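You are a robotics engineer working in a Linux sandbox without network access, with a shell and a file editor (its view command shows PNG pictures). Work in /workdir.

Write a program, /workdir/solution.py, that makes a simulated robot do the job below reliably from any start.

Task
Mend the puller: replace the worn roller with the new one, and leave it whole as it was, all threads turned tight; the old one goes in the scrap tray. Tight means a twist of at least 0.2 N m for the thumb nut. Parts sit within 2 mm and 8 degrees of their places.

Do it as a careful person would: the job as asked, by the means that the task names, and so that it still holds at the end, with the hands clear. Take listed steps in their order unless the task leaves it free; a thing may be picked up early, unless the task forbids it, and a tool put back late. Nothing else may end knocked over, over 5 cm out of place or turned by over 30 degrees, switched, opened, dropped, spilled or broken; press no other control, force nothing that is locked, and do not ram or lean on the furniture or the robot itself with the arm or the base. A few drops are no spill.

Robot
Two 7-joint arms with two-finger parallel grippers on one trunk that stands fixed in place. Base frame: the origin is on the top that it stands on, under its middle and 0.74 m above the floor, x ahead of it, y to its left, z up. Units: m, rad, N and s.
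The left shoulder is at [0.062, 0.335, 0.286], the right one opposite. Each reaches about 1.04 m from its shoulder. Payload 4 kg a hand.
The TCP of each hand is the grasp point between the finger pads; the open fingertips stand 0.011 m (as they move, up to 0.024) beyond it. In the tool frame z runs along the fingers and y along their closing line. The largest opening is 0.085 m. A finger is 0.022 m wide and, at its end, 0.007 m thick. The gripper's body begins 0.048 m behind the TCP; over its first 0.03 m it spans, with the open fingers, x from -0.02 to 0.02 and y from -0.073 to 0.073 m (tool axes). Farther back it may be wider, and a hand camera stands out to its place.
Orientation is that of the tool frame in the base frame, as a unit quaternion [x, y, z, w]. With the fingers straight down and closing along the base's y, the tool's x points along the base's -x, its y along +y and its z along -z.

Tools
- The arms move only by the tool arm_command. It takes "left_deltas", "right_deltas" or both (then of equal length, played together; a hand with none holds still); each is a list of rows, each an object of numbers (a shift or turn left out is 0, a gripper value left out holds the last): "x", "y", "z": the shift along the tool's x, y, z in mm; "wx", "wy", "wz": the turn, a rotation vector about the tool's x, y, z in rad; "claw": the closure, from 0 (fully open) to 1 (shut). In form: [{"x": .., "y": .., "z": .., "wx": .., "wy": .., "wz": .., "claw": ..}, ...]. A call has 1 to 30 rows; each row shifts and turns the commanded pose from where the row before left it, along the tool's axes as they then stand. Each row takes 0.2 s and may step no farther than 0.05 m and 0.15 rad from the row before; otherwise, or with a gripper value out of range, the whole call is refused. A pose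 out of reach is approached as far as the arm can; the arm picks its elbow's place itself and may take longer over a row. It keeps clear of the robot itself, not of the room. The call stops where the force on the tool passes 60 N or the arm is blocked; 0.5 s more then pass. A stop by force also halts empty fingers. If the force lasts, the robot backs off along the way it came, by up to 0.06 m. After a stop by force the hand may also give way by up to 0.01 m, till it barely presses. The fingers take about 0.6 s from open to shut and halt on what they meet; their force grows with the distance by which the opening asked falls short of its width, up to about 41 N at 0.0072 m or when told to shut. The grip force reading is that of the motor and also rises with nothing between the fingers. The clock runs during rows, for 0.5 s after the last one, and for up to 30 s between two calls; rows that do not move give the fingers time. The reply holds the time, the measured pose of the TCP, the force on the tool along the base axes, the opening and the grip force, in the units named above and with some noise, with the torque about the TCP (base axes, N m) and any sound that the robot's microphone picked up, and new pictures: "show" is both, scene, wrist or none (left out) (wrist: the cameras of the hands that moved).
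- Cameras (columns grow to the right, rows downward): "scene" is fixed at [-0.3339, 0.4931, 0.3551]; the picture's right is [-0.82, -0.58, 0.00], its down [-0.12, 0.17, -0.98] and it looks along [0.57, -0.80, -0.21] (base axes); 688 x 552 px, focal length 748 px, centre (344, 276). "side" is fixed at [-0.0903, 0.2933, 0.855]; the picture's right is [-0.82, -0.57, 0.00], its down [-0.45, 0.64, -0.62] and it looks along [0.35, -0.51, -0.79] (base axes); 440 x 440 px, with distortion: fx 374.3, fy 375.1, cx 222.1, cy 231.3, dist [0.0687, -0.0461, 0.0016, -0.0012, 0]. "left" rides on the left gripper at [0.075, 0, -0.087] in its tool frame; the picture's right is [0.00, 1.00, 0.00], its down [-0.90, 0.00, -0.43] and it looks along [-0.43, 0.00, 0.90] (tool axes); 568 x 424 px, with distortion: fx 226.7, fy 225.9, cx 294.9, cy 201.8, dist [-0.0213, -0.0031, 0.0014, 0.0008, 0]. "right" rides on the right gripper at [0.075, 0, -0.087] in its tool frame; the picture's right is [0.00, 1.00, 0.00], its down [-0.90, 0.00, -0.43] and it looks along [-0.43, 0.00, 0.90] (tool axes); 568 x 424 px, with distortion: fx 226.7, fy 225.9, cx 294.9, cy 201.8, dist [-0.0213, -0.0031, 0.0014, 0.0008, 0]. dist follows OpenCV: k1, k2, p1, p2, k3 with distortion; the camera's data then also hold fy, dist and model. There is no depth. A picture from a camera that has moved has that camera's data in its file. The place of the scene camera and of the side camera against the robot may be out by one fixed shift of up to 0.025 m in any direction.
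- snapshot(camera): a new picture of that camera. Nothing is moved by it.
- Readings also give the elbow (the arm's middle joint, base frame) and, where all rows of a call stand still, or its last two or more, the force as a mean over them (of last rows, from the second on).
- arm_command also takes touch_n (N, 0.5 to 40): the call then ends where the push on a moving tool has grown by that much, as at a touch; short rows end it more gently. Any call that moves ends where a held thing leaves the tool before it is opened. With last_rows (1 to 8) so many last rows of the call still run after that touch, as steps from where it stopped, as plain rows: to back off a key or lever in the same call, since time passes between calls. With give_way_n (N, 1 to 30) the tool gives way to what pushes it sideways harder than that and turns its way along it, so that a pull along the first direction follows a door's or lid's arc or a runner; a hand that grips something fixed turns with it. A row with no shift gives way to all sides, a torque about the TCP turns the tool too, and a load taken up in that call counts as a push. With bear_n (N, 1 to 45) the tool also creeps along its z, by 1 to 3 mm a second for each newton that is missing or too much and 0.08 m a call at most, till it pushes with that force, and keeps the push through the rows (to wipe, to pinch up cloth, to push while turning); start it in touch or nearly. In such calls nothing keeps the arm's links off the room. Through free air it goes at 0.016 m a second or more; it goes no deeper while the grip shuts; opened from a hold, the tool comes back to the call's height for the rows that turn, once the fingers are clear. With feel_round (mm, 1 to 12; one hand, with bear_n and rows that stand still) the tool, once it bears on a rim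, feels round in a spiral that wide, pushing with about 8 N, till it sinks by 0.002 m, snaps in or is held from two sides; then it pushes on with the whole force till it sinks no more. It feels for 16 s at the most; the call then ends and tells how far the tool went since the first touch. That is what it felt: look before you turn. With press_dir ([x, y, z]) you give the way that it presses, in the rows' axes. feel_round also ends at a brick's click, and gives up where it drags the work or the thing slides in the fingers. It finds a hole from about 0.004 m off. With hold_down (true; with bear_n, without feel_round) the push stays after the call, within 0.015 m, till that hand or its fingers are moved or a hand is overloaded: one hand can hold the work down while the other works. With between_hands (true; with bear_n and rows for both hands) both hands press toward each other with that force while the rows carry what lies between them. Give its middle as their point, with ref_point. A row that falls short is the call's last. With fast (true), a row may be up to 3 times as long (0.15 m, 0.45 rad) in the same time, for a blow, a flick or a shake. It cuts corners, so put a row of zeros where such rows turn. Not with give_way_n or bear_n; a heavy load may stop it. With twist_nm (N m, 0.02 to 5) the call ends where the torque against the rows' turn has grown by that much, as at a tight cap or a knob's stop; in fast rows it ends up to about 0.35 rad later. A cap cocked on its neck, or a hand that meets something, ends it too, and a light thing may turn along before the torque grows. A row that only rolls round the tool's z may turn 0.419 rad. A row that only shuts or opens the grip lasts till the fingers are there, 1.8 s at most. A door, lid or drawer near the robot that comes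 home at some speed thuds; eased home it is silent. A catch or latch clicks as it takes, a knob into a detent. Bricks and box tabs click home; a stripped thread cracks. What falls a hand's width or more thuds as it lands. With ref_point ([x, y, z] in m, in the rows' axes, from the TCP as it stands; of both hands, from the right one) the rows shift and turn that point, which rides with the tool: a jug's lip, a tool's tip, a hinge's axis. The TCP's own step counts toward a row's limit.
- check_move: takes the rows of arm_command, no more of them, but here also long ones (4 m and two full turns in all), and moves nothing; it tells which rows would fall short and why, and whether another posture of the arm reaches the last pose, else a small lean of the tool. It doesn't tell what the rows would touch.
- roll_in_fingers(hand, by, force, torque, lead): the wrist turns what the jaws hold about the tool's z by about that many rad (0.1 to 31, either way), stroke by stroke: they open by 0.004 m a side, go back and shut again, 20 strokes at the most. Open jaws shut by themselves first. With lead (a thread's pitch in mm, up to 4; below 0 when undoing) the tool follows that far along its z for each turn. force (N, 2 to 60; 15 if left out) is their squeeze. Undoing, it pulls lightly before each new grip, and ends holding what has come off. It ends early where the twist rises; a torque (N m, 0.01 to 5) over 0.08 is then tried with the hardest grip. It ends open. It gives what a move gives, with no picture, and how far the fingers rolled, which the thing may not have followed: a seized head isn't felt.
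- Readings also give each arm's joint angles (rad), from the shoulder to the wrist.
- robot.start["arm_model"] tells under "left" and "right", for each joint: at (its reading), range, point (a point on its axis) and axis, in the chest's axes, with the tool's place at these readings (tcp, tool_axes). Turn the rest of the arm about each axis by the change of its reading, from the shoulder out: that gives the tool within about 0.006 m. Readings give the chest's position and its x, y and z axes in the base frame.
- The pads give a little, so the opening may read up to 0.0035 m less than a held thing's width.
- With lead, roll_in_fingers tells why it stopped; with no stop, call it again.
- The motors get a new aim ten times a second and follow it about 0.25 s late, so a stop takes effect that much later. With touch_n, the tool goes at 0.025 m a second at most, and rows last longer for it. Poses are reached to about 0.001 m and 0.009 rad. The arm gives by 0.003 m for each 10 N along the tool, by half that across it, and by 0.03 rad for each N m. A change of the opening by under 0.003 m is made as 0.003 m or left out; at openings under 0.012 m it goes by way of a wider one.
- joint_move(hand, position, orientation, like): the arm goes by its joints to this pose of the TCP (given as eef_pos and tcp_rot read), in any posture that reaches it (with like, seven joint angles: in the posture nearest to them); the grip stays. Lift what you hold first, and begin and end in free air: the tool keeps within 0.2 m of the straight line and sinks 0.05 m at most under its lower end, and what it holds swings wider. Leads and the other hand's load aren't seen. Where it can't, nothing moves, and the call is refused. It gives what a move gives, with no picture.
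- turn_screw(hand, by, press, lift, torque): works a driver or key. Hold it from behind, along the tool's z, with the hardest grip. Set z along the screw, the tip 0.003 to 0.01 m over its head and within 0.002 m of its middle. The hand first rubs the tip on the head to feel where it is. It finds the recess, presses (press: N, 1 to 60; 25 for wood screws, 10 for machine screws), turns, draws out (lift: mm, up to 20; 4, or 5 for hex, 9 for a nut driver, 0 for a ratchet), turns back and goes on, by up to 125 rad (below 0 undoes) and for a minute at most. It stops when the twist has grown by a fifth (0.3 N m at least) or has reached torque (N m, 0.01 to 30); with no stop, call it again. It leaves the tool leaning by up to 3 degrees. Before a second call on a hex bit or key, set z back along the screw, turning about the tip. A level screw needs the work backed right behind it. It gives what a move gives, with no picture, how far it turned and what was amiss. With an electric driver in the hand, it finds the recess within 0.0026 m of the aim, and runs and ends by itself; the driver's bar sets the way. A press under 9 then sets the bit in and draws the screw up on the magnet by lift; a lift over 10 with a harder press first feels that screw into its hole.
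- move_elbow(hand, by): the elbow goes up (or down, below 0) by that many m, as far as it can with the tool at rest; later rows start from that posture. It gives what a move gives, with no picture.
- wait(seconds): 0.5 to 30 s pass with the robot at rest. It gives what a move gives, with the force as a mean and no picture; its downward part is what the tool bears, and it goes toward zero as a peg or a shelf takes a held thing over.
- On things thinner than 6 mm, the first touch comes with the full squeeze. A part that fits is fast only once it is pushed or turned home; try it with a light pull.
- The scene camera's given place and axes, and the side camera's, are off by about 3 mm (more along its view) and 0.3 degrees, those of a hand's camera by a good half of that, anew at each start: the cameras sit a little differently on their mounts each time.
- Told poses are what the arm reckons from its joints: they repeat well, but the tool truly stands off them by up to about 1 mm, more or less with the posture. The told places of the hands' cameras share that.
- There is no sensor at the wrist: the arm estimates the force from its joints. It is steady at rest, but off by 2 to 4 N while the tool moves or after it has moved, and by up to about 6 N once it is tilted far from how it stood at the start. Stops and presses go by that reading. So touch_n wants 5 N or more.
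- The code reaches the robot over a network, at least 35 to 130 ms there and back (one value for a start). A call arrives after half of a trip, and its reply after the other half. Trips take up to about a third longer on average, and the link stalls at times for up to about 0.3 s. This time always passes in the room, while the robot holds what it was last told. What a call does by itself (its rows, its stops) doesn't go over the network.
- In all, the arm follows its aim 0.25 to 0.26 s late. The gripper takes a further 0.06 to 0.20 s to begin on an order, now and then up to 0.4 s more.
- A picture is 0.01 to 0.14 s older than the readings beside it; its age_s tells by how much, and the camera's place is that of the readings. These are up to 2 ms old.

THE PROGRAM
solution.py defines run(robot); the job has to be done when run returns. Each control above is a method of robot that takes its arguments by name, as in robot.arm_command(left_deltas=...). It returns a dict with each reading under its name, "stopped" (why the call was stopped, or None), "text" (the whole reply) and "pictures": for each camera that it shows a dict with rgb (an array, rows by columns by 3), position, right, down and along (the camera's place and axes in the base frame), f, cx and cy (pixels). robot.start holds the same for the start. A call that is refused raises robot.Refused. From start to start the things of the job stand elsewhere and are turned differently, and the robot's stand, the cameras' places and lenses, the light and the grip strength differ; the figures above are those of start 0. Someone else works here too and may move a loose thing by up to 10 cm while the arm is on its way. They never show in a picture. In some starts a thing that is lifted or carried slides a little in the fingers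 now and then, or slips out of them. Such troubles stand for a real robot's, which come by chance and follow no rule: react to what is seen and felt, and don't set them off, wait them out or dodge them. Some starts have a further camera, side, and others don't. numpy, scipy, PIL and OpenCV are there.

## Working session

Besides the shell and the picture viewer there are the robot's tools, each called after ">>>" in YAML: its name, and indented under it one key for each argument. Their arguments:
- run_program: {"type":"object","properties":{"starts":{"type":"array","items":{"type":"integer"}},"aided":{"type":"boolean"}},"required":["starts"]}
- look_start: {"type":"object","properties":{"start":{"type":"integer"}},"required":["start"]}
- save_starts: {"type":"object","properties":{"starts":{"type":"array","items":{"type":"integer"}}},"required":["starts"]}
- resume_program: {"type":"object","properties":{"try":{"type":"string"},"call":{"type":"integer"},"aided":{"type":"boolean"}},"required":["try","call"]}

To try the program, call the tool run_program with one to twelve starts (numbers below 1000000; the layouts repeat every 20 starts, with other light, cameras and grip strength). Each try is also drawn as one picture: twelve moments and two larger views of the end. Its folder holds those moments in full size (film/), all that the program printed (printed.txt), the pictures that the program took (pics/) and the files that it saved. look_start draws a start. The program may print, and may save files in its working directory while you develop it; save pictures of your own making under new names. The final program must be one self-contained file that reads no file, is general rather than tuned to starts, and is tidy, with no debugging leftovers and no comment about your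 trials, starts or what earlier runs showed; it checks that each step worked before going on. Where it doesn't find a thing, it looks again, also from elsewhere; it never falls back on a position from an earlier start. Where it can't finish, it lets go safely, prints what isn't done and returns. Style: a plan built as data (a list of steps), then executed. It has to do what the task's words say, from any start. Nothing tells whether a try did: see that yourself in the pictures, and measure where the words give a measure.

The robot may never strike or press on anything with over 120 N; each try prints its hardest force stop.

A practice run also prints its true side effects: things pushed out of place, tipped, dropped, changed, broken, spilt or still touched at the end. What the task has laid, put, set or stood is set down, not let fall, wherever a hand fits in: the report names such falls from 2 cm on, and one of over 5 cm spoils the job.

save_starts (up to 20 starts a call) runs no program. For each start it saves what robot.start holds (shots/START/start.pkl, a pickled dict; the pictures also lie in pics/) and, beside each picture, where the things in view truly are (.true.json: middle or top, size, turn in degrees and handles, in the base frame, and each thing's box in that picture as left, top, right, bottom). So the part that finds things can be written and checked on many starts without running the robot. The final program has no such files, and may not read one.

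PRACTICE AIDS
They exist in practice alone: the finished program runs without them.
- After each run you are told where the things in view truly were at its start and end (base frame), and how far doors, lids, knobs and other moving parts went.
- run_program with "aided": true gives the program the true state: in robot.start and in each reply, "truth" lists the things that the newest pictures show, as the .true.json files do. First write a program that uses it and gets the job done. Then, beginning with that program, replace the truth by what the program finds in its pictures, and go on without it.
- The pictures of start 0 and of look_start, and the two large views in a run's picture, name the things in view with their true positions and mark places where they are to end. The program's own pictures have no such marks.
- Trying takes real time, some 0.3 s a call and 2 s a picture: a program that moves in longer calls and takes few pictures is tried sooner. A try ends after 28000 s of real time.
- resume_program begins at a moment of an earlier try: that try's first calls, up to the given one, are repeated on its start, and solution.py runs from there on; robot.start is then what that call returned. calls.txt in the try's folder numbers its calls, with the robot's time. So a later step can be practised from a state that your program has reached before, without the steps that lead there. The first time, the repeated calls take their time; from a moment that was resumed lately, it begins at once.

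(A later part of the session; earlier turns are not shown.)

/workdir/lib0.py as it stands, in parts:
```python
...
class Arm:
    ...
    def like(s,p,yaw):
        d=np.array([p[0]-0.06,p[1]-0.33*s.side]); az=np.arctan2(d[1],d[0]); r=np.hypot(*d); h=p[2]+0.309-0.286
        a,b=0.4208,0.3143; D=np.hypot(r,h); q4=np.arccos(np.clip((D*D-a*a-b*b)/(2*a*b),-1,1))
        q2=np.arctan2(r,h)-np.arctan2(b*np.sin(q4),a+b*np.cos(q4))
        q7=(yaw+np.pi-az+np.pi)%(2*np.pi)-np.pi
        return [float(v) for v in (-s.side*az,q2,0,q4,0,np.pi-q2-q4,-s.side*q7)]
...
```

>>> run_program:
  starts: [0]
  aided: true

```text
start 0: the program ran to its end; ended at 21 s after 22 calls; force stops 0; side effects: none; picture: runs/011_start0/film.png
truly, at the start (base frame, m): roller middle [0.101, -0.23, 0.015], turned -30.0 degrees; knurled wheel middle [0.14, 0.008, 0.029], turned -90.0 degrees; bearing plate middle [0.14, 0.025, 0.049], turned -90.0 degrees; large gear middle [0.14, 0.04, 0.058], turned -90.0 degrees; small gear middle [0.14, 0.008, 0.058], turned -90.0 degrees; gear cover middle [0.14, 0.025, 0.071], turned -90.0 degrees; spacer middle [0.14, 0.085, 0.06], turned -90.0 degrees; spacer middle [0.14, -0.035, 0.06], turned -90.0 degrees; thumb nut middle [0.14, 0.085, 0.082], turned -90.0 degrees; thumb nut middle [0.14, -0.035, 0.082], turned -90.0 degrees; worn roller middle [0.14, 0.04, 0.029], turned -90.0 degrees; scrap top [0.27, -0.29, 0.004], turned -90.0 degrees; elastic puller leaflet middle [0.429, -0.115, 0.133], turned -90.0 degrees; scrap tray middle [0.27, -0.29, 0.014], turned -90.0 degrees
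truly, at the end (base frame, m): roller middle [0.101, -0.23, 0.015], turned -30.0 degrees; knurled wheel middle [0.14, 0.008, 0.029], turned -90.0 degrees; bearing plate middle [0.14, 0.025, 0.049], turned -90.0 degrees; large gear middle [0.14, 0.04, 0.058], turned -90.0 degrees; small gear middle [0.14, 0.008, 0.058], turned -90.0 degrees; gear cover middle [0.14, 0.025, 0.071], turned -90.0 degrees; spacer middle [0.14, 0.085, 0.06], turned -90.0 degrees; spacer middle [0.14, -0.035, 0.06], turned -90.0 degrees; thumb nut middle [0.14, 0.085, 0.082], turned -90.0 degrees; thumb nut middle [0.14, -0.035, 0.082], turned -90.0 degrees; worn roller middle [0.14, 0.04, 0.029], turned -90.0 degrees; scrap top [0.27, -0.29, 0.004], turned -90.0 degrees; elastic puller leaflet middle [0.429, -0.115, 0.133], turned -90.0 degrees; scrap tray middle [0.27, -0.29, 0.014], turned -90.0 degrees; tension unit leaflet middle [0.429, 0.485, 0.133], turned -90.0 degrees
e, 'text': 'right hand would fall short: row 3, 4, 5, 6, 7 (row 3: joint 4 at its end (1 is at the shoulder); short by 0.008 m and 0.052 rad; no clear posture reaches the last pose from here)', 'right hand would fall short': 'row 3, 4, 5, 6, 7 (row 3: joint 4 at its end (1 is at the shoulder); short by 0.008 m and 0.052 rad; no clear posture reaches the last pose from here)', 'pictures': {}}
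lean -150 -35 {'stopped': None, 'text': 'every row is in reach', 'every row is in reach': '', 'pictures': {}}
lean -70 35 {'stopped': None, 'text': 'right hand would fall short: row 2, 3, 4, 5 (row 2: joint 4 at its end (1 is at the shoulder); short by 0.006 m and 0.017 rad; no clear posture reaches the last pose from here)', 'right hand would fall short': 'row 2, 3, 4, 5 (row 2: joint 4 at its end (1 is at the shoulder); short by 0.006 m and 0.017 rad; no clear posture reaches the last pose from here)', 'pictures': {}}
lean -70 -35 {'stopped': None, 'text': 'every row is in reach', 'every row is in reach': '', 'pictures': {}}
yaw -45 {'stopped': None, 'text': 'every row is in reach', 'every row is in reach': '', 'pictures': {}}
yaw 0 {'stopped': None, 'text': 'every row is in reach', 'every row is in reach': '', 'pictures': {}}
yaw 30 {'stopped': None, 'text': 'every row is in reach', 'every row is in reach': '', 'pictures': {}}
yaw -225 {'stopped': None, 'text': 'every row is in reach', 'every row is in reach': '', 'pictures': {}}
yaw -270 {'stopped': None, 'text': 'every row is in reach', 'every row is in reach': '', 'pictures': {}}
yaw -290 {'stopped': None, 'text': 'every row is in reach', 'every row is in reach': '', 'pictures': {}}
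['right'] 18.0
['right'] 19.2
['right'] 20.5 0.0687
{'at': [0.70005, 0.50004, 1.30655, 1.49802, -0.48136, 1.50849, -2.53771], 'range': [[-3.05433, 3.05433], [-2.19911, 2.19911], [-3.05433, 3.05433], [0.03491, 2.53073], [-3.05433, 3.05433], [-2.04204, 2.04204], [-3.05433, 3.05433]], 'point': [[0.06, -0.33, -0.1283], [0.0635, -0.3341, 0.0], [0.1447, -0.274, 0.1847], [0.2249, -0.2042, 0.3663], [0.3993, -0.3176, 0.3506], [0.4864, -0.3775, 0.3442], [0.4866, -0.3776, 0.1767]], 'axis': [[0.0, 0.0, 1.0], [-0.6443, 0.7648, 0.0], [-0.3667, -0.3089, -0.8775], [0.4796, 0.7455, -0.4629], [-0.8217, 0.5666, 0.061], [0.5676, 0.8233, -0.0009], [-0.0005, 0.0014, 1.0]], 'slides': [False, False, False, False, False, False, False], 'tcp': [0.4867, -0.3778, 0.0347], 'tool_axes': [[-1.0, -0.0004, -0.0005], [-0.0004, 1.0, -0.0014], [0.0005, -0.0014, -1.0]]}
```

```bash
cd /workdir; cut -c1-330 runs/011_start0/printed.txt | head -14; grep -l -i 'Mz\|twist' runs/00[2-6]*/printed.txt; tail -45 runs/006_start5/printed.txt | cut -c1-200
```

```text
l joint [400.1 450.2 420.3] err [0.1 0.2 0.3] rot [-4. -2. -2.] F [0.1, 0.7, 0.1] M [0.01, 0.08, 0.09] op 0.0853 g 0.0 q7 2.588  t 4.3 
[-0.356, 0.113, -0.01, 1.375, -0.002, 1.653, 2.588] [-0.34  0.11  0.    1.38  0.    1.65  2.58]
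r joint [ 299.9 -120.3  300.1] err [-0.1 -0.3  0.1] rot [ 0.  0. -0.] F [1.1, -1.3, 3.0] M [0.35, 0.13, -0.04] op 0.0853 g 0.0 q7 0.86  t 16.2 
[0.784, 0.044, 0.073, 1.84, -0.003, 1.258, 0.86] [0.72 0.05 0.   1.84 0.   1.26 0.85]
fine {'stopped': None, 'text': 'every row is in reach', 'every row is in reach': '', 'pictures': {}}
fine long {'stopped': None, 'text': 'every row is in reach', 'every row is in reach': '', 'pictures': {}}
vertical near {'stopped': None, 'text': 'right hand would fall short: row 6, 7, 8, 9, 10 (row 6: joint 4 at its end (1 is at the shoulder); short by 0.009 m and 0.0 rad; no clear posture reaches the last pose from here; it does with the tool turned by [-0.524, 0.0, 0.0] rad about the base axes)', 'right hand would fall short': '
lean -112 -30 {'stopped': None, 'text': 'every row is in reach', 'every row is in reach': '', 'pictures': {}}
lean -112 30 {'stopped': None, 'text': 'right hand would fall short: row 2, 3, 4, 5 (row 2: joint 4 at its end (1 is at the shoulder); short by 0.042 m and 0.14 rad; no clear posture reaches the last pose from here)', 'right hand would fall short': 'row 2, 3, 4, 5 (row 2: joint 4 at its end (1 is at the shoulder); short by 0.042
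lean -150 35 {'stopped': None, 'text': 'right hand would fall short: row 3, 4, 5, 6, 7 (row 3: joint 4 at its end (1 is at the shoulder); short by 0.008 m and 0.052 rad; no clear posture reaches the last pose from here)', 'right hand would fall short': 'row 3, 4, 5, 6, 7 (row 3: joint 4 at its end (1 is at the shoulder); short b
lean -150 -35 {'stopped': None, 'text': 'every row is in reach', 'every row is in reach': '', 'pictures': {}}
lean -70 35 {'stopped': None, 'text': 'right hand would fall short: row 2, 3, 4, 5 (row 2: joint 4 at its end (1 is at the shoulder); short by 0.006 m and 0.017 rad; no clear posture reaches the last pose from here)', 'right hand would fall short': 'row 2, 3, 4, 5 (row 2: joint 4 at its end (1 is at the shoulder); short by 0.006
lean -70 -35 {'stopped': None, 'text': 'every row is in reach', 'every row is in reach': '', 'pictures': {}}
yaw -45 {'stopped': None, 'text': 'every row is in reach', 'every row is in reach': '', 'pictures': {}}
[([0.29, 0.085, 0.082], -90.0, 0), ([0.29, -0.034, 0.092], 135.0, 0)]
r lift [289.6 -34.6 136.4] err [-0.4  0.4 -3.6] rot [ 0. -4.  8.] F [-0.6, 1.1, -0.1] M [-0.22, -0.06, -0.19] op 0.0256 g 42.6 q7 1.293  t 207.7 
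r go [290.  -34.6 137.2] err [ 0.   0.4 -2.8] rot [ 3.  0. -0.] F [0.0, 1.4, -1.4] M [-0.22, -0.12, 0.0] op 0.0256 g 43.4 q7 0.635  t 209.4 
[([0.29, 0.085, 0.082], -90.0, 0), ([0.291, -0.034, 0.121], 90.0, 0)]
r go [289.3 164.9 136.8] err [-0.7 -0.1 -3.2] rot [3. 0. 1.] F [-2.2, -0.1, -1.4] M [-0.07, -0.46, -0.07] op 0.0256 g 42.3 q7 0.412  t 211.8 
r go [289.9 165.1  29.3] err [-0.1  0.1 -2.3] rot [3. 0. 1.] F [1.6, 1.2, 0.7] M [-0.28, 0.08, 0.02] op 0.0256 g 42.3 q7 0.4  t 212.9 
r set [289.4 165.4  23.6] err [-0.6  0.4 -2.5] rot [3. 0. 1.] F [0.5, 1.7, -0.7] M [-0.34, -0.14, 0.03] op 0.0256 g 42.4 q7 0.398  t 215.3 
r claw0.531 [289.3 165.3  24.9]  F [0.5, 1.5, -0.2] M [-0.31, -0.11, 0.01] op 0.0397 g 0.0 q7 0.398  t 216.2 
r go [289.6 164.9  55.2] err [-0.4 -0.1 -1.4] rot [3. 0. 1.] F [0.7, 1.9, -1.7] M [-0.32, 0.04, -0.08] op 0.0397 g 0.1 q7 0.398  t 217.0 
[([0.29, 0.085, 0.082], -90.0, 0), ([0.29, 0.165, 0.008], 90.0, 0)]
===== thumb nut
r go [289.7  85.1 138.7] err [-0.3  0.1 -1.3] rot [3. 0. 1.] F [2.1, 1.5, -1.0] M [-0.2, 0.35, 0.0] op 0.0397 g 0.1 q7 0.476  t 219.5 
r go [289.9  85.5 100.4] err [-0.1  0.5 -1.2] rot [-3. -0. -0.] F [1.4, 3.8, -0.9] M [-0.61, 0.16, 0.05] op 0.0397 g 0.0 q7 0.468  t 220.7 
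r claw1.000 [289.5  85.4 100.8]  F [0.0, 3.5, -0.9] M [-0.58, -0.02, 0.14] op 0.0256 g 42.7 q7 0.469  t 221.9 
r turned [289.3  85.3 100.6] err [-0.7  0.3 -1.1] rot [-2.  1.  4.] F [-3.3, 1.0, 1.0] M [-0.2, -0.16, -0.05] op 0.0256 g 42.2 q7 1.094  t 224.1 
r turned [289.7  84.5 101.8] err [-0.3 -0.5 -0.6] rot [-3. -1. -0.] F [-0.6, -2.8, 0.1] M [-0.17, -0.17, -0.05] op 0.0256 g 42.5 q7 1.093  t 236.7 
r turned [290.   84.5 102.2] err [ 0.  -0.5 -0.8] rot [-7. -1.  1.] F [-0.7, -0.6, 1.1] M [-0.48, 0.02, -0.04] op 0.0256 g 43.1 q7 1.105  t 249.5 
r turned [289.6  84.6 102.2] err [-0.4 -0.4 -1.4] rot [-1. -2.  4.] F [-0.9, -1.4, 2.1] M [-0.3, 0.12, -0.25] op 0.0256 g 42.9 q7 1.093  t 263.0 
r turned [289.9  84.7 102.2] err [-0.1 -0.3 -2. ] rot [-2. -6.  8.] F [-1.4, -0.8, 2.2] M [-0.45, -0.23, -0.1] op 0.0256 g 43.2 q7 1.096  t 275.6 
r turned [289.5  84.8 102.3] err [-0.5 -0.2 -2.6] rot [-1. -2.  4.] F [-0.7, -1.1, 0.5] M [-0.46, -0.09, -0.08] op 0.0256 g 42.9 q7 1.086  t 288.6 
r turned [289.4  84.8 102.1] err [-0.6 -0.2 -3.4] rot [-7. -1.  1.] F [1.7, -0.9, -3.9] M [-0.25, 0.2, -0.1] op 0.0256 g 42.8 q7 1.079  t 302.0 
r turned [290.   84.5 104.1] err [ 0.  -0.5 -2. ] rot [-5. -2.  4.] F [1.1, -1.7, 0.6] M [-0.31, 0.06, -0.04] op 0.0256 g 42.1 q7 1.079  t 315.6 
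r turned [289.6  84.6 104.5] err [-0.4 -0.4 -2.2] rot [-5. -2.  4.] F [-0.6, -3.5, 1.7] M [-0.01, -0.1, -0.06] op 0.0256 g 42.6 q7 1.079  t 328.4 
r turned [289.3  84.7 104.2] err [-0.7 -0.3 -3.2] rot [ 1. -3.  4.] F [-2.1, -0.1, 0.1] M [-0.28, -0.19, -0.09] op 0.0256 g 42.5 q7 1.08  t 341.8 
r SHORT [289.4  85.9 103.5] err [-0.6  0.9 -3.9] rot [-2. -4.  1.] F [0.1, 1.0, 0.0] M [-0.07, -0.1, -0.07] op 0.0357 g 0.0 q7 -1.484  t 347.9 
ABORT t: 347.9
left_eef_pos: [0.4004, 0.4199, 0.4199]
left_tcp_rot: [-0.435, 0.9, 0.0, -0.001]
left_force: [0.9, -1.8, 0.0]
left_moment: [0.02, -0.09, -0.08]
left_opening: 0.0853
left_grasp_force: 0.0
left_joint angles: [-0.284, 0.094, -0.024, 1.398, 0.002, 1.651, 2.501]
left_elbow: [0.0958, 0.3461, 0.705]
right_eef_pos: [0.2894, 0.0859, 0.1035]
right_tcp_rot: [0.924, -0.382, 0.002, 0.0]
right_force: [0.1, 1.0, 0.0]
right_moment: [-0.07, -0.1, -0.07]
right_opening: 0.0357
right_grasp_force: 0.0
right_joint angles: [1.41, 0.663, 0.534, 1.716, -0.415, 0.878, -1.484]
right_elbow: [0.1081, -0.0729, 0.6149]
right joints allow a turn about the tool's z of: [2.094, -5.76]
chest position: [0.0, 0.0, 0.2858]
chest axes: [[1.0, 0.0, 0.0], [0.0, 1.0, 0.0], [0.0, 0.0, 1.0]]
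```

```bash
mkdir -p /workdir/src; cd /workdir; cat > src/a_shapes.py <<'E'
"""Mend the elastic puller: take it apart, swap the worn roller for the new one, build it up again.

The right arm does all the work and sees with its own camera. Lengths are in m, angles in rad.
"""
from dataclasses import dataclass
from itertools import product

import cv2
import numpy as np
from scipy import ndimage
from scipy.spatial.transform import Rotation

PLAN = [
    ("make_room",),
    ("survey",),
    ("measure_puller",),
    ("unscrew", "right thumb nut"),
    ("take_off", "right thumb nut"),
    ("unscrew", "left thumb nut"),
    ("take_off", "left thumb nut"),
    ("take_off", "gear cover"),
    ("take_off", "right spacer"),
    ("take_off", "left spacer"),
    ("take_off", "small gear"),
    ("take_off", "large gear"),
    ("take_off", "bearing plate"),
    ("scrap", "worn roller"),
    ("put_on", "new roller"),
    ("put_on", "bearing plate"),
    ("put_on", "large gear"),
    ("put_on", "small gear"),
    ("put_on", "left spacer"),
    ("put_on", "right spacer"),
    ("put_on", "gear cover"),
    ("put_on", "left thumb nut"),
    ("screw_tight", "left thumb nut"),
    ("put_on", "right thumb nut"),
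    ("screw_tight", "right thumb nut"),
    ("withdraw",),
]


class Trouble(Exception):
    """A step cannot go on as planned."""


# ---------------------------------------------------------------- the things

def turned(angle):
    return Rotation.from_euler("z", angle).as_matrix()


def wrapped(angle):
    return (angle + np.pi) % (2 * np.pi) - np.pi


def ring(radius, pieces, z=0.0, y=0.0):
    """A circular edge, as an array [piece, sample, point or outward normal, xyz]."""
    angle = (np.arange(pieces)[:, None] + np.linspace(0.1, 0.9, 5)) * 2 * np.pi / pieces
    normal = np.stack([np.cos(angle), np.sin(angle), 0 * angle], -1)
    return np.stack([normal * radius + [0, y, z], normal], -2)


def rectangle(half_x, half_y, z=0.0, x=0.0, corner=0.002):
    """The four edges of a rectangle without its corners, in the form that ring gives."""
    sides = []
    for normal in np.array([[1.0, 0, 0], [-1, 0, 0], [0, 1, 0], [0, -1, 0]]):
        out, half = (half_x, half_y - corner) if normal[0] else (half_y, half_x - corner)
        pieces = round(half / 0.004)
        along = ((np.arange(pieces)[:, None] + np.linspace(0.1, 0.9, 5)) / pieces * 2 - 1) * half
        points = normal * out + along[..., None] * np.cross([0, 0, 1], normal) + [x, 0, z]
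        sides.append(np.stack([points, np.broadcast_to(normal, points.shape)], -2))
    return np.concatenate(sides)


def placed(edges, position, axes):
    moved = edges @ axes.T
    moved[..., 0, :] += position
    return moved


@dataclass
class Kind:
    """What a thing looks like. Its own frame has its origin in the middle of its top."""
    width: float
    length: float
    height: float
    depth: float        # how far the fingertips reach down its sides
    edges: np.ndarray   # the edges of its top
    tint: tuple         # ranges of log(red / green), log(green / blue) and brightness

    @property
    def round(self):
        return self.width == self.length

    @property
    def radius(self):
        return np.linalg.norm(self.edges[..., 0, :2], axis=-1).max()


@dataclass
class Place:
    """Where a thing is: the middle of its top, and how it is turned about the vertical."""
    top: np.ndarray
    heading: float = 0.0


GREEN = ((-2.0, -0.2), (0.1, 2.0), (25, 255))
ORANGE = ((0.35, 1.3), (0.3, 2.5), (50, 255))
RED = ((0.55, 3.0), (-0.7, 0.3), (20, 255))
BRASS = ((-0.15, 0.55), (0.1, 3.0), (20, 255))
BROWN = ((0.1, 0.6), (-0.05, 0.5), (15, 130))
BLACK = ((-0.3, 0.3), (-0.3, 0.3), (0, 85))
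PALE = ((-0.15, 0.2), (-0.15, 0.3), (55, 255))

BORE = 0.0043
STUDS = (-0.060, 0.060)     # along the puller, from the middle of its cover
WHEEL_SHAFT, ROLLER_SHAFT = -0.017, 0.015
STUD_TOP, SHAFT_TOP, BASE_TOP = 0.0885, 0.0726, 0.014
THREAD_PITCH, THREAD_LENGTH = 0.00125, 0.0077
TRAY_FLOOR = 0.004

ROLLER_EDGES = np.concatenate([ring(0.018, 16), ring(0.008, 12), ring(BORE, 8)])
PLATE_EDGES = np.concatenate(
    [rectangle(0.022, 0.074)] + [ring(BORE, 6, y=y) for y in (*STUDS, WHEEL_SHAFT, ROLLER_SHAFT)])

NUT = Kind(0.026, 0.026, 0.015, 0.012, np.concatenate([ring(0.0135, 16, -0.0007), ring(0.0045, 8)]), BRASS)
SPACER = Kind(0.0155, 0.0155, 0.014, 0.011, np.concatenate([ring(0.0076, 12), ring(BORE, 8)]), BLACK)
SMALL_GEAR = Kind(0.026, 0.026, 0.010, 0.008, np.concatenate([ring(0.0135, 10), ring(BORE, 8)]), BRASS)
LARGE_GEAR = Kind(0.036, 0.036, 0.010, 0.008, np.concatenate([ring(0.0185, 10), ring(BORE, 8)]), PALE)
COVER = Kind(0.044, 0.148, 0.008, 0.0065, PLATE_EDGES, GREEN)
BEARING_PLATE = Kind(0.044, 0.148, 0.008, 0.0065, PLATE_EDGES, PALE)
WORN_ROLLER = Kind(0.036, 0.036, 0.030, 0.013, ROLLER_EDGES, BROWN)
NEW_ROLLER = Kind(0.036, 0.036, 0.030, 0.018, ROLLER_EDGES, ORANGE)
TRAY = Kind(0.090, 0.110, 0.028, 0.0, rectangle(0.045, 0.055, corner=0.008), RED)

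# Each part's kind, and its seat: how far along the puller, and the height of its top.
PARTS = {
    "right thumb nut": (NUT, STUDS[0], 0.090),
    "left thumb nut": (NUT, STUDS[1], 0.090),
    "gear cover": (COVER, 0.0, 0.075),
    "right spacer": (SPACER, STUDS[0], 0.067),
    "left spacer": (SPACER, STUDS[1], 0.067),
    "small gear": (SMALL_GEAR, WHEEL_SHAFT, 0.063),
    "large gear": (LARGE_GEAR, ROLLER_SHAFT, 0.063),
    "bearing plate": (BEARING_PLATE, 0.0, 0.053),
    "worn roller": (WORN_ROLLER, ROLLER_SHAFT, 0.044),
    "new roller": (NEW_ROLLER, ROLLER_SHAFT, 0.044),
}
KINDS = {name: kind for name, (kind, _, _) in PARTS.items()} | {"scrap tray": TRAY}


def whole_puller_edges():
    """The edges that show on the whole puller from above; its frame stands on the table under the cover."""
    cover = rectangle(0.022, 0.074, 0.075)
    base = rectangle(0.065, 0.080, BASE_TOP, x=0.035)[::2]
    edges = [cover[abs(cover[:, 2, 0, 0]) > 0.012], base[base[:, 2, 0, 0] > 0.035]]
    edges += [ring(BORE, 6, 0.075, y) for y in (WHEEL_SHAFT, ROLLER_SHAFT)]
    edges += [ring(0.0135, 12, 0.0893, y) for y in STUDS] + [ring(0.0032, 6, STUD_TOP, y) for y in STUDS]
    return np.concatenate(edges)


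# The puller's fixed pieces as blocks: x, y, half sizes, top.
PULLER_BLOCKS = [(0.035, 0.0, 0.065, 0.080, BASE_TOP), (0.035, 0.0, 0.013, 0.106, 0.008),
                 (0.070, 0.015, 0.022, 0.022, 0.062), (0.0, WHEEL_SHAFT, 0.013, 0.013, 0.044),
                 (0.0, 0.0, 0.004, 0.021, SHAFT_TOP)] + [(0.0, y, 0.007, 0.007, STUD_TOP) for y in STUDS]

E
cat > src/b_vision.py <<'E'

# ---------------------------------------------------------------- seeing

CAMERA_PLACE = np.array([0.075, 0.0, -0.0876])
CAMERA_AXES = Rotation.from_rotvec([-0.349, -0.349, 1.543]).as_matrix()


class View:
    """A picture of the hand's camera. mount is how the camera sits off its drawing: a shift and a turn."""

    def __init__(self, picture, tcp, mount):
        self.rgb = np.asarray(picture["rgb"], np.float32)
        self.focal = np.array([picture["f"], picture.get("fy", picture["f"])])
        self.centre = np.array([picture["cx"], picture["cy"]]) - 0.5
        self.dist = picture.get("dist", [0.0] * 5)
        told = Rotation.from_matrix(np.column_stack([picture[key] for key in ("right", "down", "along")]))
        self.tcp, self.tool = tcp, told.as_matrix() @ CAMERA_AXES.T
        self.mounted(mount)

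    def mounted(self, mount):
        self.eye = self.tcp + self.tool @ (CAMERA_PLACE + mount[:3])
        self.axes = self.tool @ CAMERA_AXES @ Rotation.from_rotvec(mount[3:]).as_matrix()
        return self

    def project(self, points):
        """Pixels of points in the base frame; those far out of sight go to (-9, -9)."""
        x, y, z = np.moveaxis((points - self.eye) @ self.axes, -1, 0)
        in_front = np.hypot(x, y) < 1.9 * z
        x, y = x / np.where(in_front, z, 1), y / np.where(in_front, z, 1)
        k1, k2, p1, p2, k3 = self.dist
        r = x * x + y * y
        gain = 1 + r * (k1 + r * (k2 + r * k3))
        bent = np.stack([x * gain + 2 * p1 * x * y + p2 * (r + 2 * x * x),
                         y * gain + 2 * p2 * x * y + p1 * (r + 2 * y * y)], -1)
        return np.where(in_front[..., None], bent * self.focal + self.centre, -9.0)

    def shows(self, pixels):
        return ((pixels > 3) & (pixels < np.array(self.rgb.shape[1::-1]) - 4)).all(-1)

    def sample(self, pixels):
        flat = pixels.reshape(-1, pixels.shape[-2], 2).astype(np.float32)
        colours = cv2.remap(self.rgb, flat, None, cv2.INTER_CUBIC, borderMode=cv2.BORDER_REPLICATE)
        return colours.reshape(*pixels.shape[:-1], 3).clip(0, 255)

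    def bare_table(self, points):
        """Which points of the table top show bare: they lie in the largest calm grey area of the picture."""
        tone = np.log(cv2.GaussianBlur(self.rgb, (0, 0), 1.0) + 20)
        slope = np.hypot(cv2.Sobel(tone, -1, 1, 0), cv2.Sobel(tone, -1, 0, 1)).max(-1) / 8
        grey = (np.ptp(tone, axis=-1) < 0.2) & (tone.mean(-1) > np.log(75))
        areas, _ = ndimage.label(ndimage.binary_erosion(grey & (slope < 0.022), iterations=2, border_value=1))
        largest = 1 + np.bincount(areas.ravel(), minlength=2)[1:].argmax()
        table = ndimage.binary_dilation(areas == largest, iterations=3)
        islands, count = ndimage.label(~table)
        each = np.arange(1, count + 1)
        stain = ((ndimage.maximum(slope, islands, each) < 0.09) & (ndimage.sum(~grey, islands, each) < 3)
                 & (ndimage.sum(~table, islands, each) < 1500))
        table |= np.r_[False, stain][islands]
        pixels = self.project(points)
        shown = self.shows(pixels)
        column, row = np.moveaxis(np.rint(pixels * shown[..., None]).astype(int), -1, 0)
        return shown & table[row, column]


def tinted(colours, tint):
    red, green, blue = np.moveaxis(np.log(colours + 4), -1, 0)
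    measures = (red - green, green - blue, colours.mean(-1))
    return np.all([(low <= value) & (value <= high) for value, (low, high) in zip(measures, tint)], axis=0)


def match(view, kind, around, span, allowed, headings, step):
    """Search a level plane for the top of a thing, by its edges and its colour. Gives a score and a Place."""
    reach = int(kind.radius / step) + 2
    ticks = np.arange(-int(span / step) - reach, int(span / step) + reach + 1) * step
    points = np.stack([*np.meshgrid(ticks, ticks, indexing="ij"), np.zeros((len(ticks),) * 2)], -1) + around
    pixels = view.project(points)
    shown = view.shows(pixels)
    colours = cv2.GaussianBlur(view.sample(pixels), (0, 0), max(0.8, 0.0009 / step))
    tone = np.log(colours + 20)
    slope = (cv2.Sobel(tone, -1, 0, 1) + 1j * cv2.Sobel(tone, -1, 1, 0)) / 8
    energy = (abs(slope) ** 2).mean(-1)
    # Squaring a slope doubles its angle, so that dark-to-light and light-to-dark count alike.
    lines = (slope ** 2).mean(-1) / (energy + 0.02 ** 2) * shown
    layers = [layer.astype(np.float32) for layer in (lines.real, lines.imag, tinted(colours, kind.tint) & shown)]
    valid = np.zeros(shown.shape, bool)
    valid[reach:-reach, reach:-reach] = allowed(points[reach:-reach, reach:-reach])
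    best = (0.0, None)
    for heading in headings:
        edges = placed(kind.edges, 0, turned(heading)).reshape(-1, 2, 3)
        outline = edges[np.einsum("ij,ij->i", edges[:, 0], edges[:, 1]) > 0.45 * kind.width]
        outline = outline[np.linalg.norm(outline[:, 0] - outline[:, 1] * BORE, axis=1) > 0]
        normals = (edges[:, 1, 0] + 1j * edges[:, 1, 1]) ** 2
        face = outline[:, 0] - outline[:, 1] * 0.002
        responses = []
        for layer, spots, weights in zip(layers, (edges[:, 0], edges[:, 0], face), (normals.real, normals.imag, 1.0)):
            kernel = np.zeros((2 * reach + 1,) * 2, np.float32)
            np.add.at(kernel, tuple(np.rint(spots[:, :2] / step).astype(int).T + reach), weights / len(spots))
            responses.append(cv2.filter2D(layer, -1, kernel))
        score = (responses[0] + responses[1]) * np.clip(responses[2] / 0.7, 0, 1) ** 2 * valid
        peak = np.unravel_index(score.argmax(), score.shape)
        if score[peak] > best[0]:
            best = (float(score[peak]), Place(points[peak], heading))
    return best


def nearest_edges(view, edges, reach):
    """For each piece of edge, the colour step nearest to it in the picture: pixels, normals and a weight."""
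    pixels = view.project(edges[..., 0, :])
    normals = np.gradient(pixels, axis=1)[..., ::-1] * [1, -1]
    normals /= np.linalg.norm(normals, axis=-1, keepdims=True) + 1e-9
    shifts = np.arange(-reach - 1, reach + 1.01, 0.25)
    profile = view.sample(pixels[:, :, None] + normals[:, :, None] * shifts[:, None]).mean(1)
    steps = np.linalg.norm(profile[:, 4:] - profile[:, :-4], axis=-1) / (profile[:, 2:-2].mean(-1) + 30)
    shifts = shifts[3:-3]
    before, here, after = steps[:, :-2], steps[:, 1:-1], steps[:, 2:]
    peaks = (here >= before) & (here > after)
    best = np.arange(len(edges)), np.argmax(peaks * np.sqrt(here) * np.exp(-0.5 * (shifts / reach) ** 2), 1)
    fine = (before - after)[best] / (2 * (before - 2 * here + after)[best] - 1e-9)
    shift = shifts[best[1]] + 0.25 * np.clip(fine, -1, 1)
    weights = peaks[best] * view.shows(pixels).all(1) * np.minimum(1, here[best] / 0.15)
    return pixels + normals * shift[:, None, None], normals, weights


def fit(scene, guess, doubt, reaches=(3, 2, 1.5, 1.5)):
    """Adjust the numbers in guess, each within about its doubt, till the model's edges lie on the pictures' edges.

    scene(numbers) gives pairs of a view and the edges in it. Gives the numbers and the share of edges met.
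    """
    guess, doubt, change = np.array(guess, float), np.array(doubt), np.zeros(len(guess))
    for reach in reaches:
        found = [nearest_edges(view, edges, reach) for view, edges in scene(guess + change * doubt)]
        strength = np.concatenate([weights for _, _, weights in found])

        def misses(trial):
            pairs = zip(scene(guess + trial * doubt), found)
            return np.concatenate([((view.project(edges[..., 0, :]) - aims) * normals).sum(-1).mean(1)
                                   for (view, edges), (aims, normals, _) in pairs])

        for _ in range(4):
            miss = misses(change)
            slopes = np.column_stack([misses(change + 1e-3 * unit) - miss for unit in np.eye(len(guess))]) / 1e-3
            weighted = slopes.T * (4 * strength / (1 + (miss / (0.3 * reach)) ** 2))
            change -= np.linalg.solve(weighted @ slopes + np.eye(len(guess)), weighted @ miss + change)
    return guess + change * doubt, float(np.mean(strength * (abs(misses(change)) < 0.8)))

E
cat > /tmp/a.py <<'E'
import sys,glob,pickle,time
exec(open('/workdir/src/a_shapes.py').read()+open('/workdir/src/b_vision.py').read())
np.set_printoptions(suppress=True,linewidth=200,precision=2)
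for f in sorted(glob.glob('runs/009*/log.pkl')+glob.glob('runs/010*/log.pkl')):
    L=pickle.load(open(f,'rb')); V=[View(p,p['p'],np.zeros(6)) for p in L[:3]]
    T={t['name']:t for p in L for t in p['truth']}
    s=f[9:16]; t0=time.time()
    for kind,z,name,heads in ((COVER,0.075,'gear cover',np.radians(np.arange(-90,90,3))),(NEW_ROLLER,0.03,'roller',[0]),(TRAY,0.028,'scrap tray',np.radians(np.arange(-90,90,6)))):
        s+=' | '
        c=np.array(T[name]['centre'][:2])
        for v in V:
            sc,pl=match(v,kind,np.array([0.25,0,z]),0.4,lambda P:True,heads,0.002)
            sc2,_=match(v,kind,np.array([0.25,0,z]),0.4,lambda P:np.linalg.norm(P[...,:2]-c,axis=-1)>0.08,heads,0.002)
            s+=' %.2f(%3.0f)/%.2f'%(sc,np.linalg.norm(pl.top[:2]-c)*1000 if pl else -1,sc2)
    print(s,'%.1f'%(time.time()-t0))
E
time python3 /tmp/a.py
```

```text
start20 |  0.02(296)/0.02 0.74(  3)/0.10 0.58(  1)/0.09 |  0.86(  2)/0.05 0.82(  2)/0.16 0.83(  4)/0.01 |  0.97(  4)/0.05 0.97(  3)/0.05 0.96(  2)/0.06 22.8
start21 |  0.04(464)/0.04 0.80(  3)/0.13 0.56(  4)/0.09 |  0.00( -1)/0.00 0.85(  3)/0.01 0.78(  1)/0.00 |  0.95(  2)/0.05 0.74( 11)/0.04 0.89(  4)/0.07 22.1
start22 |  0.04(440)/0.04 0.79(  2)/0.11 0.56(  1)/0.11 |  0.90(  2)/0.11 0.92(  2)/0.01 0.52(  4)/0.05 |  0.95(  4)/0.06 0.95(  4)/0.07 0.93(  6)/0.08 22.1
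start23 |  0.04(491)/0.04 0.83(  1)/0.09 0.59(  5)/0.08 |  0.78(  1)/0.00 0.81(  1)/0.00 0.85(  1)/0.01 |  0.97(  1)/0.04 0.91(  3)/0.04 0.90(  1)/0.06 22.1
start24 |  0.04(491)/0.04 0.80(  1)/0.11 0.62(  3)/0.11 |  0.90(  1)/0.00 0.90(  1)/0.00 0.85(  1)/0.00 |  0.93(  1)/0.03 0.93(  2)/0.04 0.92(  4)/0.03 22.8
start25 |  0.05(469)/0.05 0.73(  5)/0.15 0.59(  2)/0.08 |  0.93(  3)/0.00 0.89(  3)/0.01 0.83(  1)/0.01 |  0.95(  3)/0.04 0.93(  1)/0.06 0.80(  4)/0.05 21.9
start26 |  0.03(486)/0.03 0.78(  4)/0.12 0.63(  1)/0.08 |  0.93(  3)/0.00 0.87(  2)/0.00 0.84(  0)/0.00 |  0.27(  6)/0.02 0.92(  2)/0.07 0.90(  2)/0.05 22.4
start27 |  0.02(302)/0.02 0.76(  2)/0.07 0.61(  7)/0.12 |  0.89(  1)/0.00 0.83(  5)/0.00 0.76(  9)/0.03 |  0.95(  2)/0.06 0.94(  4)/0.06 0.86(  8)/0.10 22.0
start28 |  0.05(495)/0.05 0.71(  1)/0.07 0.56(  3)/0.09 |  0.03(  7)/0.00 0.82(  1)/0.01 0.37(  3)/0.01 |  0.96(  1)/0.04 0.92(  1)/0.04 0.91(  3)/0.07 22.0
start29 |  0.04(491)/0.04 0.72(  1)/0.08 0.55(  5)/0.09 |  0.92(  1)/0.00 0.80(  1)/0.01 0.82(  3)/0.01 |  0.95(  6)/0.05 0.26( 10)/0.05 0.89(  6)/0.06 21.4
start30 |  0.02(246)/0.02 0.73(  2)/0.10 0.60(  3)/0.08 |  0.00(185)/0.00 0.89(  1)/0.00 0.84(  1)/0.01 |  0.95(  1)/0.04 0.94(  1)/0.04 0.94(  1)/0.06 21.8
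start31 |  0.02(319)/0.02 0.74(  1)/0.11 0.60(  3)/0.10 |  0.89(  3)/0.10 0.85(  3)/0.23 0.74(  2)/0.00 |  0.97(  2)/0.04 0.95(  3)/0.08 0.95(  2)/0.07 22.1
start32 |  0.04(492)/0.04 0.80(  1)/0.12 0.59(  1)/0.10 |  0.00( -1)/0.00 0.34(  3)/0.00 0.88(  3)/0.00 |  0.96(  2)/0.05 0.92(  3)/0.05 0.93(  3)/0.06 22.0
start34 |  0.04(465)/0.04 0.80(  2)/0.09 0.58(  5)/0.08 |  0.91(  3)/0.00 0.83(  3)/0.01 0.79(  3)/0.01 |  0.97(  3)/0.06 0.97(  3)/0.06 0.96(  6)/0.07 22.3
start35 |  0.00(271)/0.00 0.74(  3)/0.09 0.59(  1)/0.09 |  0.89(  2)/0.00 0.85(  1)/0.03 0.82(  1)/0.06 |  0.96(  2)/0.05 0.93(  2)/0.04 0.93(  2)/0.05 22.1
start36 |  0.01(348)/0.01 0.74(  2)/0.08 0.58(  1)/0.10 |  0.00( -1)/0.00 0.92(  1)/0.15 0.90(  1)/0.01 |  0.97(  0)/0.04 0.93(  4)/0.05 0.92(  2)/0.07 21.8
real	5m54.377s
user	5m53.444s
sys	0m1.667s
```

```bash
cd /workdir; python3 - <<'E'
s=open('src/b_vision.py').read()
a=s.index('    best = (0.0, None)'); b=s.index('def nearest_edges')
s=s[:a]+'''    best = (0.0, None)
    for heading in headings:
        edges = placed(kind.edges, 0, turned(heading)).reshape(-1, 2, 3)
        face = placed(kind.face, 0, turned(heading)).reshape(-1, 2, 3)
        normals = (edges[:, 1, 0] + 1j * edges[:, 1, 1]) ** 2
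        responses = []
        for layer, spots, weights in zip(layers, (edges, edges, face), (normals.real, normals.imag, 1.0)):
            kernel = np.zeros((2 * reach + 1,) * 2, np.float32)
            np.add.at(kernel, tuple(np.rint(spots[:, 0, :2] / step).astype(int).T + reach), weights / len(spots))
            responses.append(cv2.filter2D(layer, -1, kernel))
        score = (responses[0] + responses[1]) * np.clip(responses[2] / 0.7, 0, 1) ** 2 * valid
        peak = np.unravel_index(score.argmax(), score.shape)
        if score[peak] > best[0]:
            best = (float(score[peak]), Place(points[peak], heading))
    return best


'''+s[b:]
open('src/b_vision.py','w').write(s)
s=open('src/a_shapes.py').read()
s=s.replace('''        return np.linalg.norm(self.edges[..., 0, :2], axis=-1).max()
''','''        return np.linalg.norm(self.edges[..., 0, :2], axis=-1).max()

    @property
    def face(self):
        """A line on its top, a little inside the outline."""
        half_x, half_y = self.width / 2 - 0.003, self.length / 2 - 0.003
        return ring(half_x, 8) if self.round else rectangle(half_x, half_y)
''')
open('src/a_shapes.py','w').write(s)
E
cat > /tmp/a.py <<'E'
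import sys,glob,pickle,time
exec(open('/workdir/src/a_shapes.py').read()+open('/workdir/src/b_vision.py').read())
np.set_printoptions(suppress=True,linewidth=200,precision=2)
L=pickle.load(open('runs/007_start5/log.pkl','rb'))
V=[View(p,p['p'],np.zeros(6)) for p in L[1:6]]; M=whole_puller_edges()
x,q=fit(lambda x:[(v.mounted(x[3:]),placed(M,[x[0],x[1],0],turned(x[2]))) for v in V],[0.29,0.025]+[0]*7,[0.01,0.01,0.05]+[0.002]*3+[0.003]*3,(6,4,3,2,1.5,1.5)); print(x*1000,q); mount=x[3:]
L+=pickle.load(open('runs/008_start5/log.pkl','rb'))
KN={'thumb nut':NUT,'spacer':SPACER,'small gear':SMALL_GEAR,'large gear':LARGE_GEAR,'gear cover':COVER,'bearing plate':BEARING_PLATE,'worn roller':WORN_ROLLER,'roller':NEW_ROLLER}
print(list(KN))
for i,p in enumerate(L):
    for key in ('parked','before'):
        if p['tag'].endswith(key):
            name=p['tag'][:-len(key)-1]; v=View(p,p['p'],mount)
            c=min([t['centre'] for t in p['truth'] if t['name']==name],key=lambda c:np.hypot(*(c[:2]-p['p'][:2])))
            s=p['tag'].ljust(22)+str(np.round((p['p']-c)*1000))
            for n,k in KN.items():
                z=k.height+(0.004 if 'worn' in name else 0)
                sc,pl=match(v,k,np.array([c[0],c[1],z]),0.01,lambda P:True,[0] if k.round else np.radians(np.arange(-6,7,2)),0.001)
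                s+=(' [%.2f]' if n==name else '  %.2f ')%sc
                if n==name:
                    x,q=fit(lambda x:[(v,placed(k.edges,[x[0],x[1],z],turned(x[2])))],[*pl.top[:2],pl.heading],[0.003,0.003,1e-6 if k.round else 0.05])
                    e='  %s %.2f'%((x-[c[0],c[1],0])*1000,q)
                    if not k.round:
                        x,q=fit(lambda x:[(v,placed(k.edges,[x[0],x[1],z],turned(x[2])))],[*x[:2],x[2]+np.pi],[0.003,0.003,0.05]); e+=' flip %.2f'%q
            print(s,e)
for i in (62,63,64,65):
    p=L[i]; v=View(p,p['p'],mount); s='bare z %.2f'%p['p'][2]
    for n,k in KN.items():
        cs=np.array([t['centre'] for t in L[61]['truth']+p['truth'] if t['name']==n] or [[9,9,9]])
        H=[0] if k.round else np.radians(np.arange(-90,90,3))
        d=lambda P:np.min(np.linalg.norm(P[...,None,:2]-cs[:,:2],axis=-1),-1)
        a,pl=match(v,k,np.array([0.25,0.1,k.height]),0.2,lambda P:d(P)<0.005,H,0.0015); b,pl=match(v,k,np.array([0.25,0.1,k.height]),0.2,lambda P:d(P)>0.03,H,0.0015)
        s+=' | %.2f/%.2f %s'%(a,b,np.round(pl.top[:2]*1000) if b>0.3 else '')
    print(s)
E
time python3 /tmp/a.py
```

```text
[289.38  24.7    4.41   0.73  -0.76  -3.24   1.42   1.15   0.53] 0.8762999773025513
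['thumb nut', 'spacer', 'small gear', 'large gear', 'gear cover', 'bearing plate', 'worn roller', 'roller']
thumb nut parked      [ 0.  0. 49.] [0.90]  0.03   0.91   0.63   0.00   0.22   0.04   0.00    [-0.52 -0.64 -0.  ] 0.85
thumb nut parked      [-0. -1. 49.] [0.88]  0.04   0.89   0.51   0.00   0.26   0.04   0.00    [-1.04 -0.77 -0.  ] 0.79
gear cover parked     [-1.  0. 49.]  0.00   0.00   0.00   0.01  [0.95]  0.14   0.00   0.00    [-0.9  -0.86  2.  ] 1.00 flip 0.89
spacer parked         [ 0.  1. 50.]  0.00  [0.85]  0.00   0.56   0.00   0.22   0.00   0.00    [-0.83 -0.39 -0.  ] 0.92
spacer parked         [-0. -0. 50.]  0.00  [0.85]  0.00   0.53   0.00   0.31   0.00   0.00    [-0.82 -0.5  -0.  ] 0.88
small gear parked     [-1.  0. 51.]  0.92   0.04  [0.90]  0.74   0.00   0.16   0.03   0.00    [-0.44 -0.91  0.  ] 0.76
large gear parked     [-0.  0. 50.]  0.41   0.06   0.47  [0.92]  0.00   0.25   0.00   0.00    [-1.1  -1.41  0.  ] 0.67
bearing plate parked  [-1. -0. 49.]  0.00   0.05   0.00   0.18   0.00  [0.90]  0.00   0.00    [-0.6  -0.43 -0.75] 0.95 flip 0.82
worn roller parked    [-0.  1. 50.]  0.39   0.23   0.43   0.01   0.00   0.03  [0.88]  0.00    [-0.22  0.23  0.  ] 0.80
roller before         [-1. -1. 40.]  0.13   0.00   0.09   0.04   0.00   0.19   0.11  [0.90]   [-0.46  0.1  -0.  ] 0.83
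bearing plate before  [-0.  0. 39.]  0.00   0.07   0.00   0.15   0.00  [0.86]  0.00   0.00    [-0.84 -0.48 -1.28] 0.96 flip 0.82
large gear before     [-0. -1. 40.]  0.34   0.05   0.41  [0.86]  0.00   0.26   0.00   0.00    [-1.92  0.17 -0.  ] 0.62
small gear before     [-1.  0. 40.]  0.92   0.02  [0.89]  0.73   0.00   0.17   0.02   0.00    [-0.61 -1.13  0.  ] 0.61
spacer before         [-0.  0. 40.]  0.00  [0.86]  0.00   0.56   0.00   0.32   0.00   0.00    [-0.84 -0.56  0.  ] 1.00
spacer before         [-1.  2. 41.]  0.00  [0.86]  0.00   0.61   0.00   0.23   0.00   0.00    [-0.69 -0.77  0.  ] 0.90
gear cover before     [-0. -0. 39.]  0.00   0.00   0.00   0.01  [0.96]  0.11   0.00   0.00    [-0.78 -0.87  2.22] 1.00 flip 0.86
thumb nut before      [-1. -0. 39.] [0.84]  0.03   0.85   0.43   0.00   0.30   0.03   0.00    [-0.9  -0.45 -0.  ] 0.79
thumb nut before      [ 0. -0. 39.] [0.87]  0.03   0.87   0.59   0.00   0.25   0.04   0.00    [-0.64 -0.92 -0.  ] 0.86
bare z 0.14 | 0.34/0.51 [211. 162.] | 0.38/0.41 [289.  82.] | 0.55/0.35 [290. 163.] | 0.00/0.53 [198. 100.] | 0.86/0.44 [126. 132.] | 0.77/0.40 [196.  -5.] | 0.00/0.08  | 0.87/0.06 
bare z 0.11 | 0.98/0.95 [212. 164.] | 0.80/0.51 [364.  24.] | 0.94/0.97 [290. 164.] | 0.52/0.87 [211. 164.] | 0.93/0.44 [126.  67.] | 0.51/0.37 [196.  72.] | 0.00/0.10  | 0.79/0.20 
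bare z 0.11 | 0.88/0.91 [210. 162.] | 0.80/0.47 [283. -32.] | 0.93/0.87 [292. 168.] | 0.95/0.63 [210. 164.] | 0.00/0.00  | 0.86/0.48 [196.  -5.] | 0.00/0.13  | 0.93/0.02 
bare z 0.30 | 0.97/0.96 [211. 163.] | 0.81/0.45 [289. -48.] | 0.97/0.96 [290. 166.] | 0.28/0.82 [210. 164.] | 0.94/0.45 [126. 132.] | 0.56/0.28  | 0.00/0.16  | 0.89/0.02 
real	0m21.535s
user	0m21.193s
sys	0m0.496s
```

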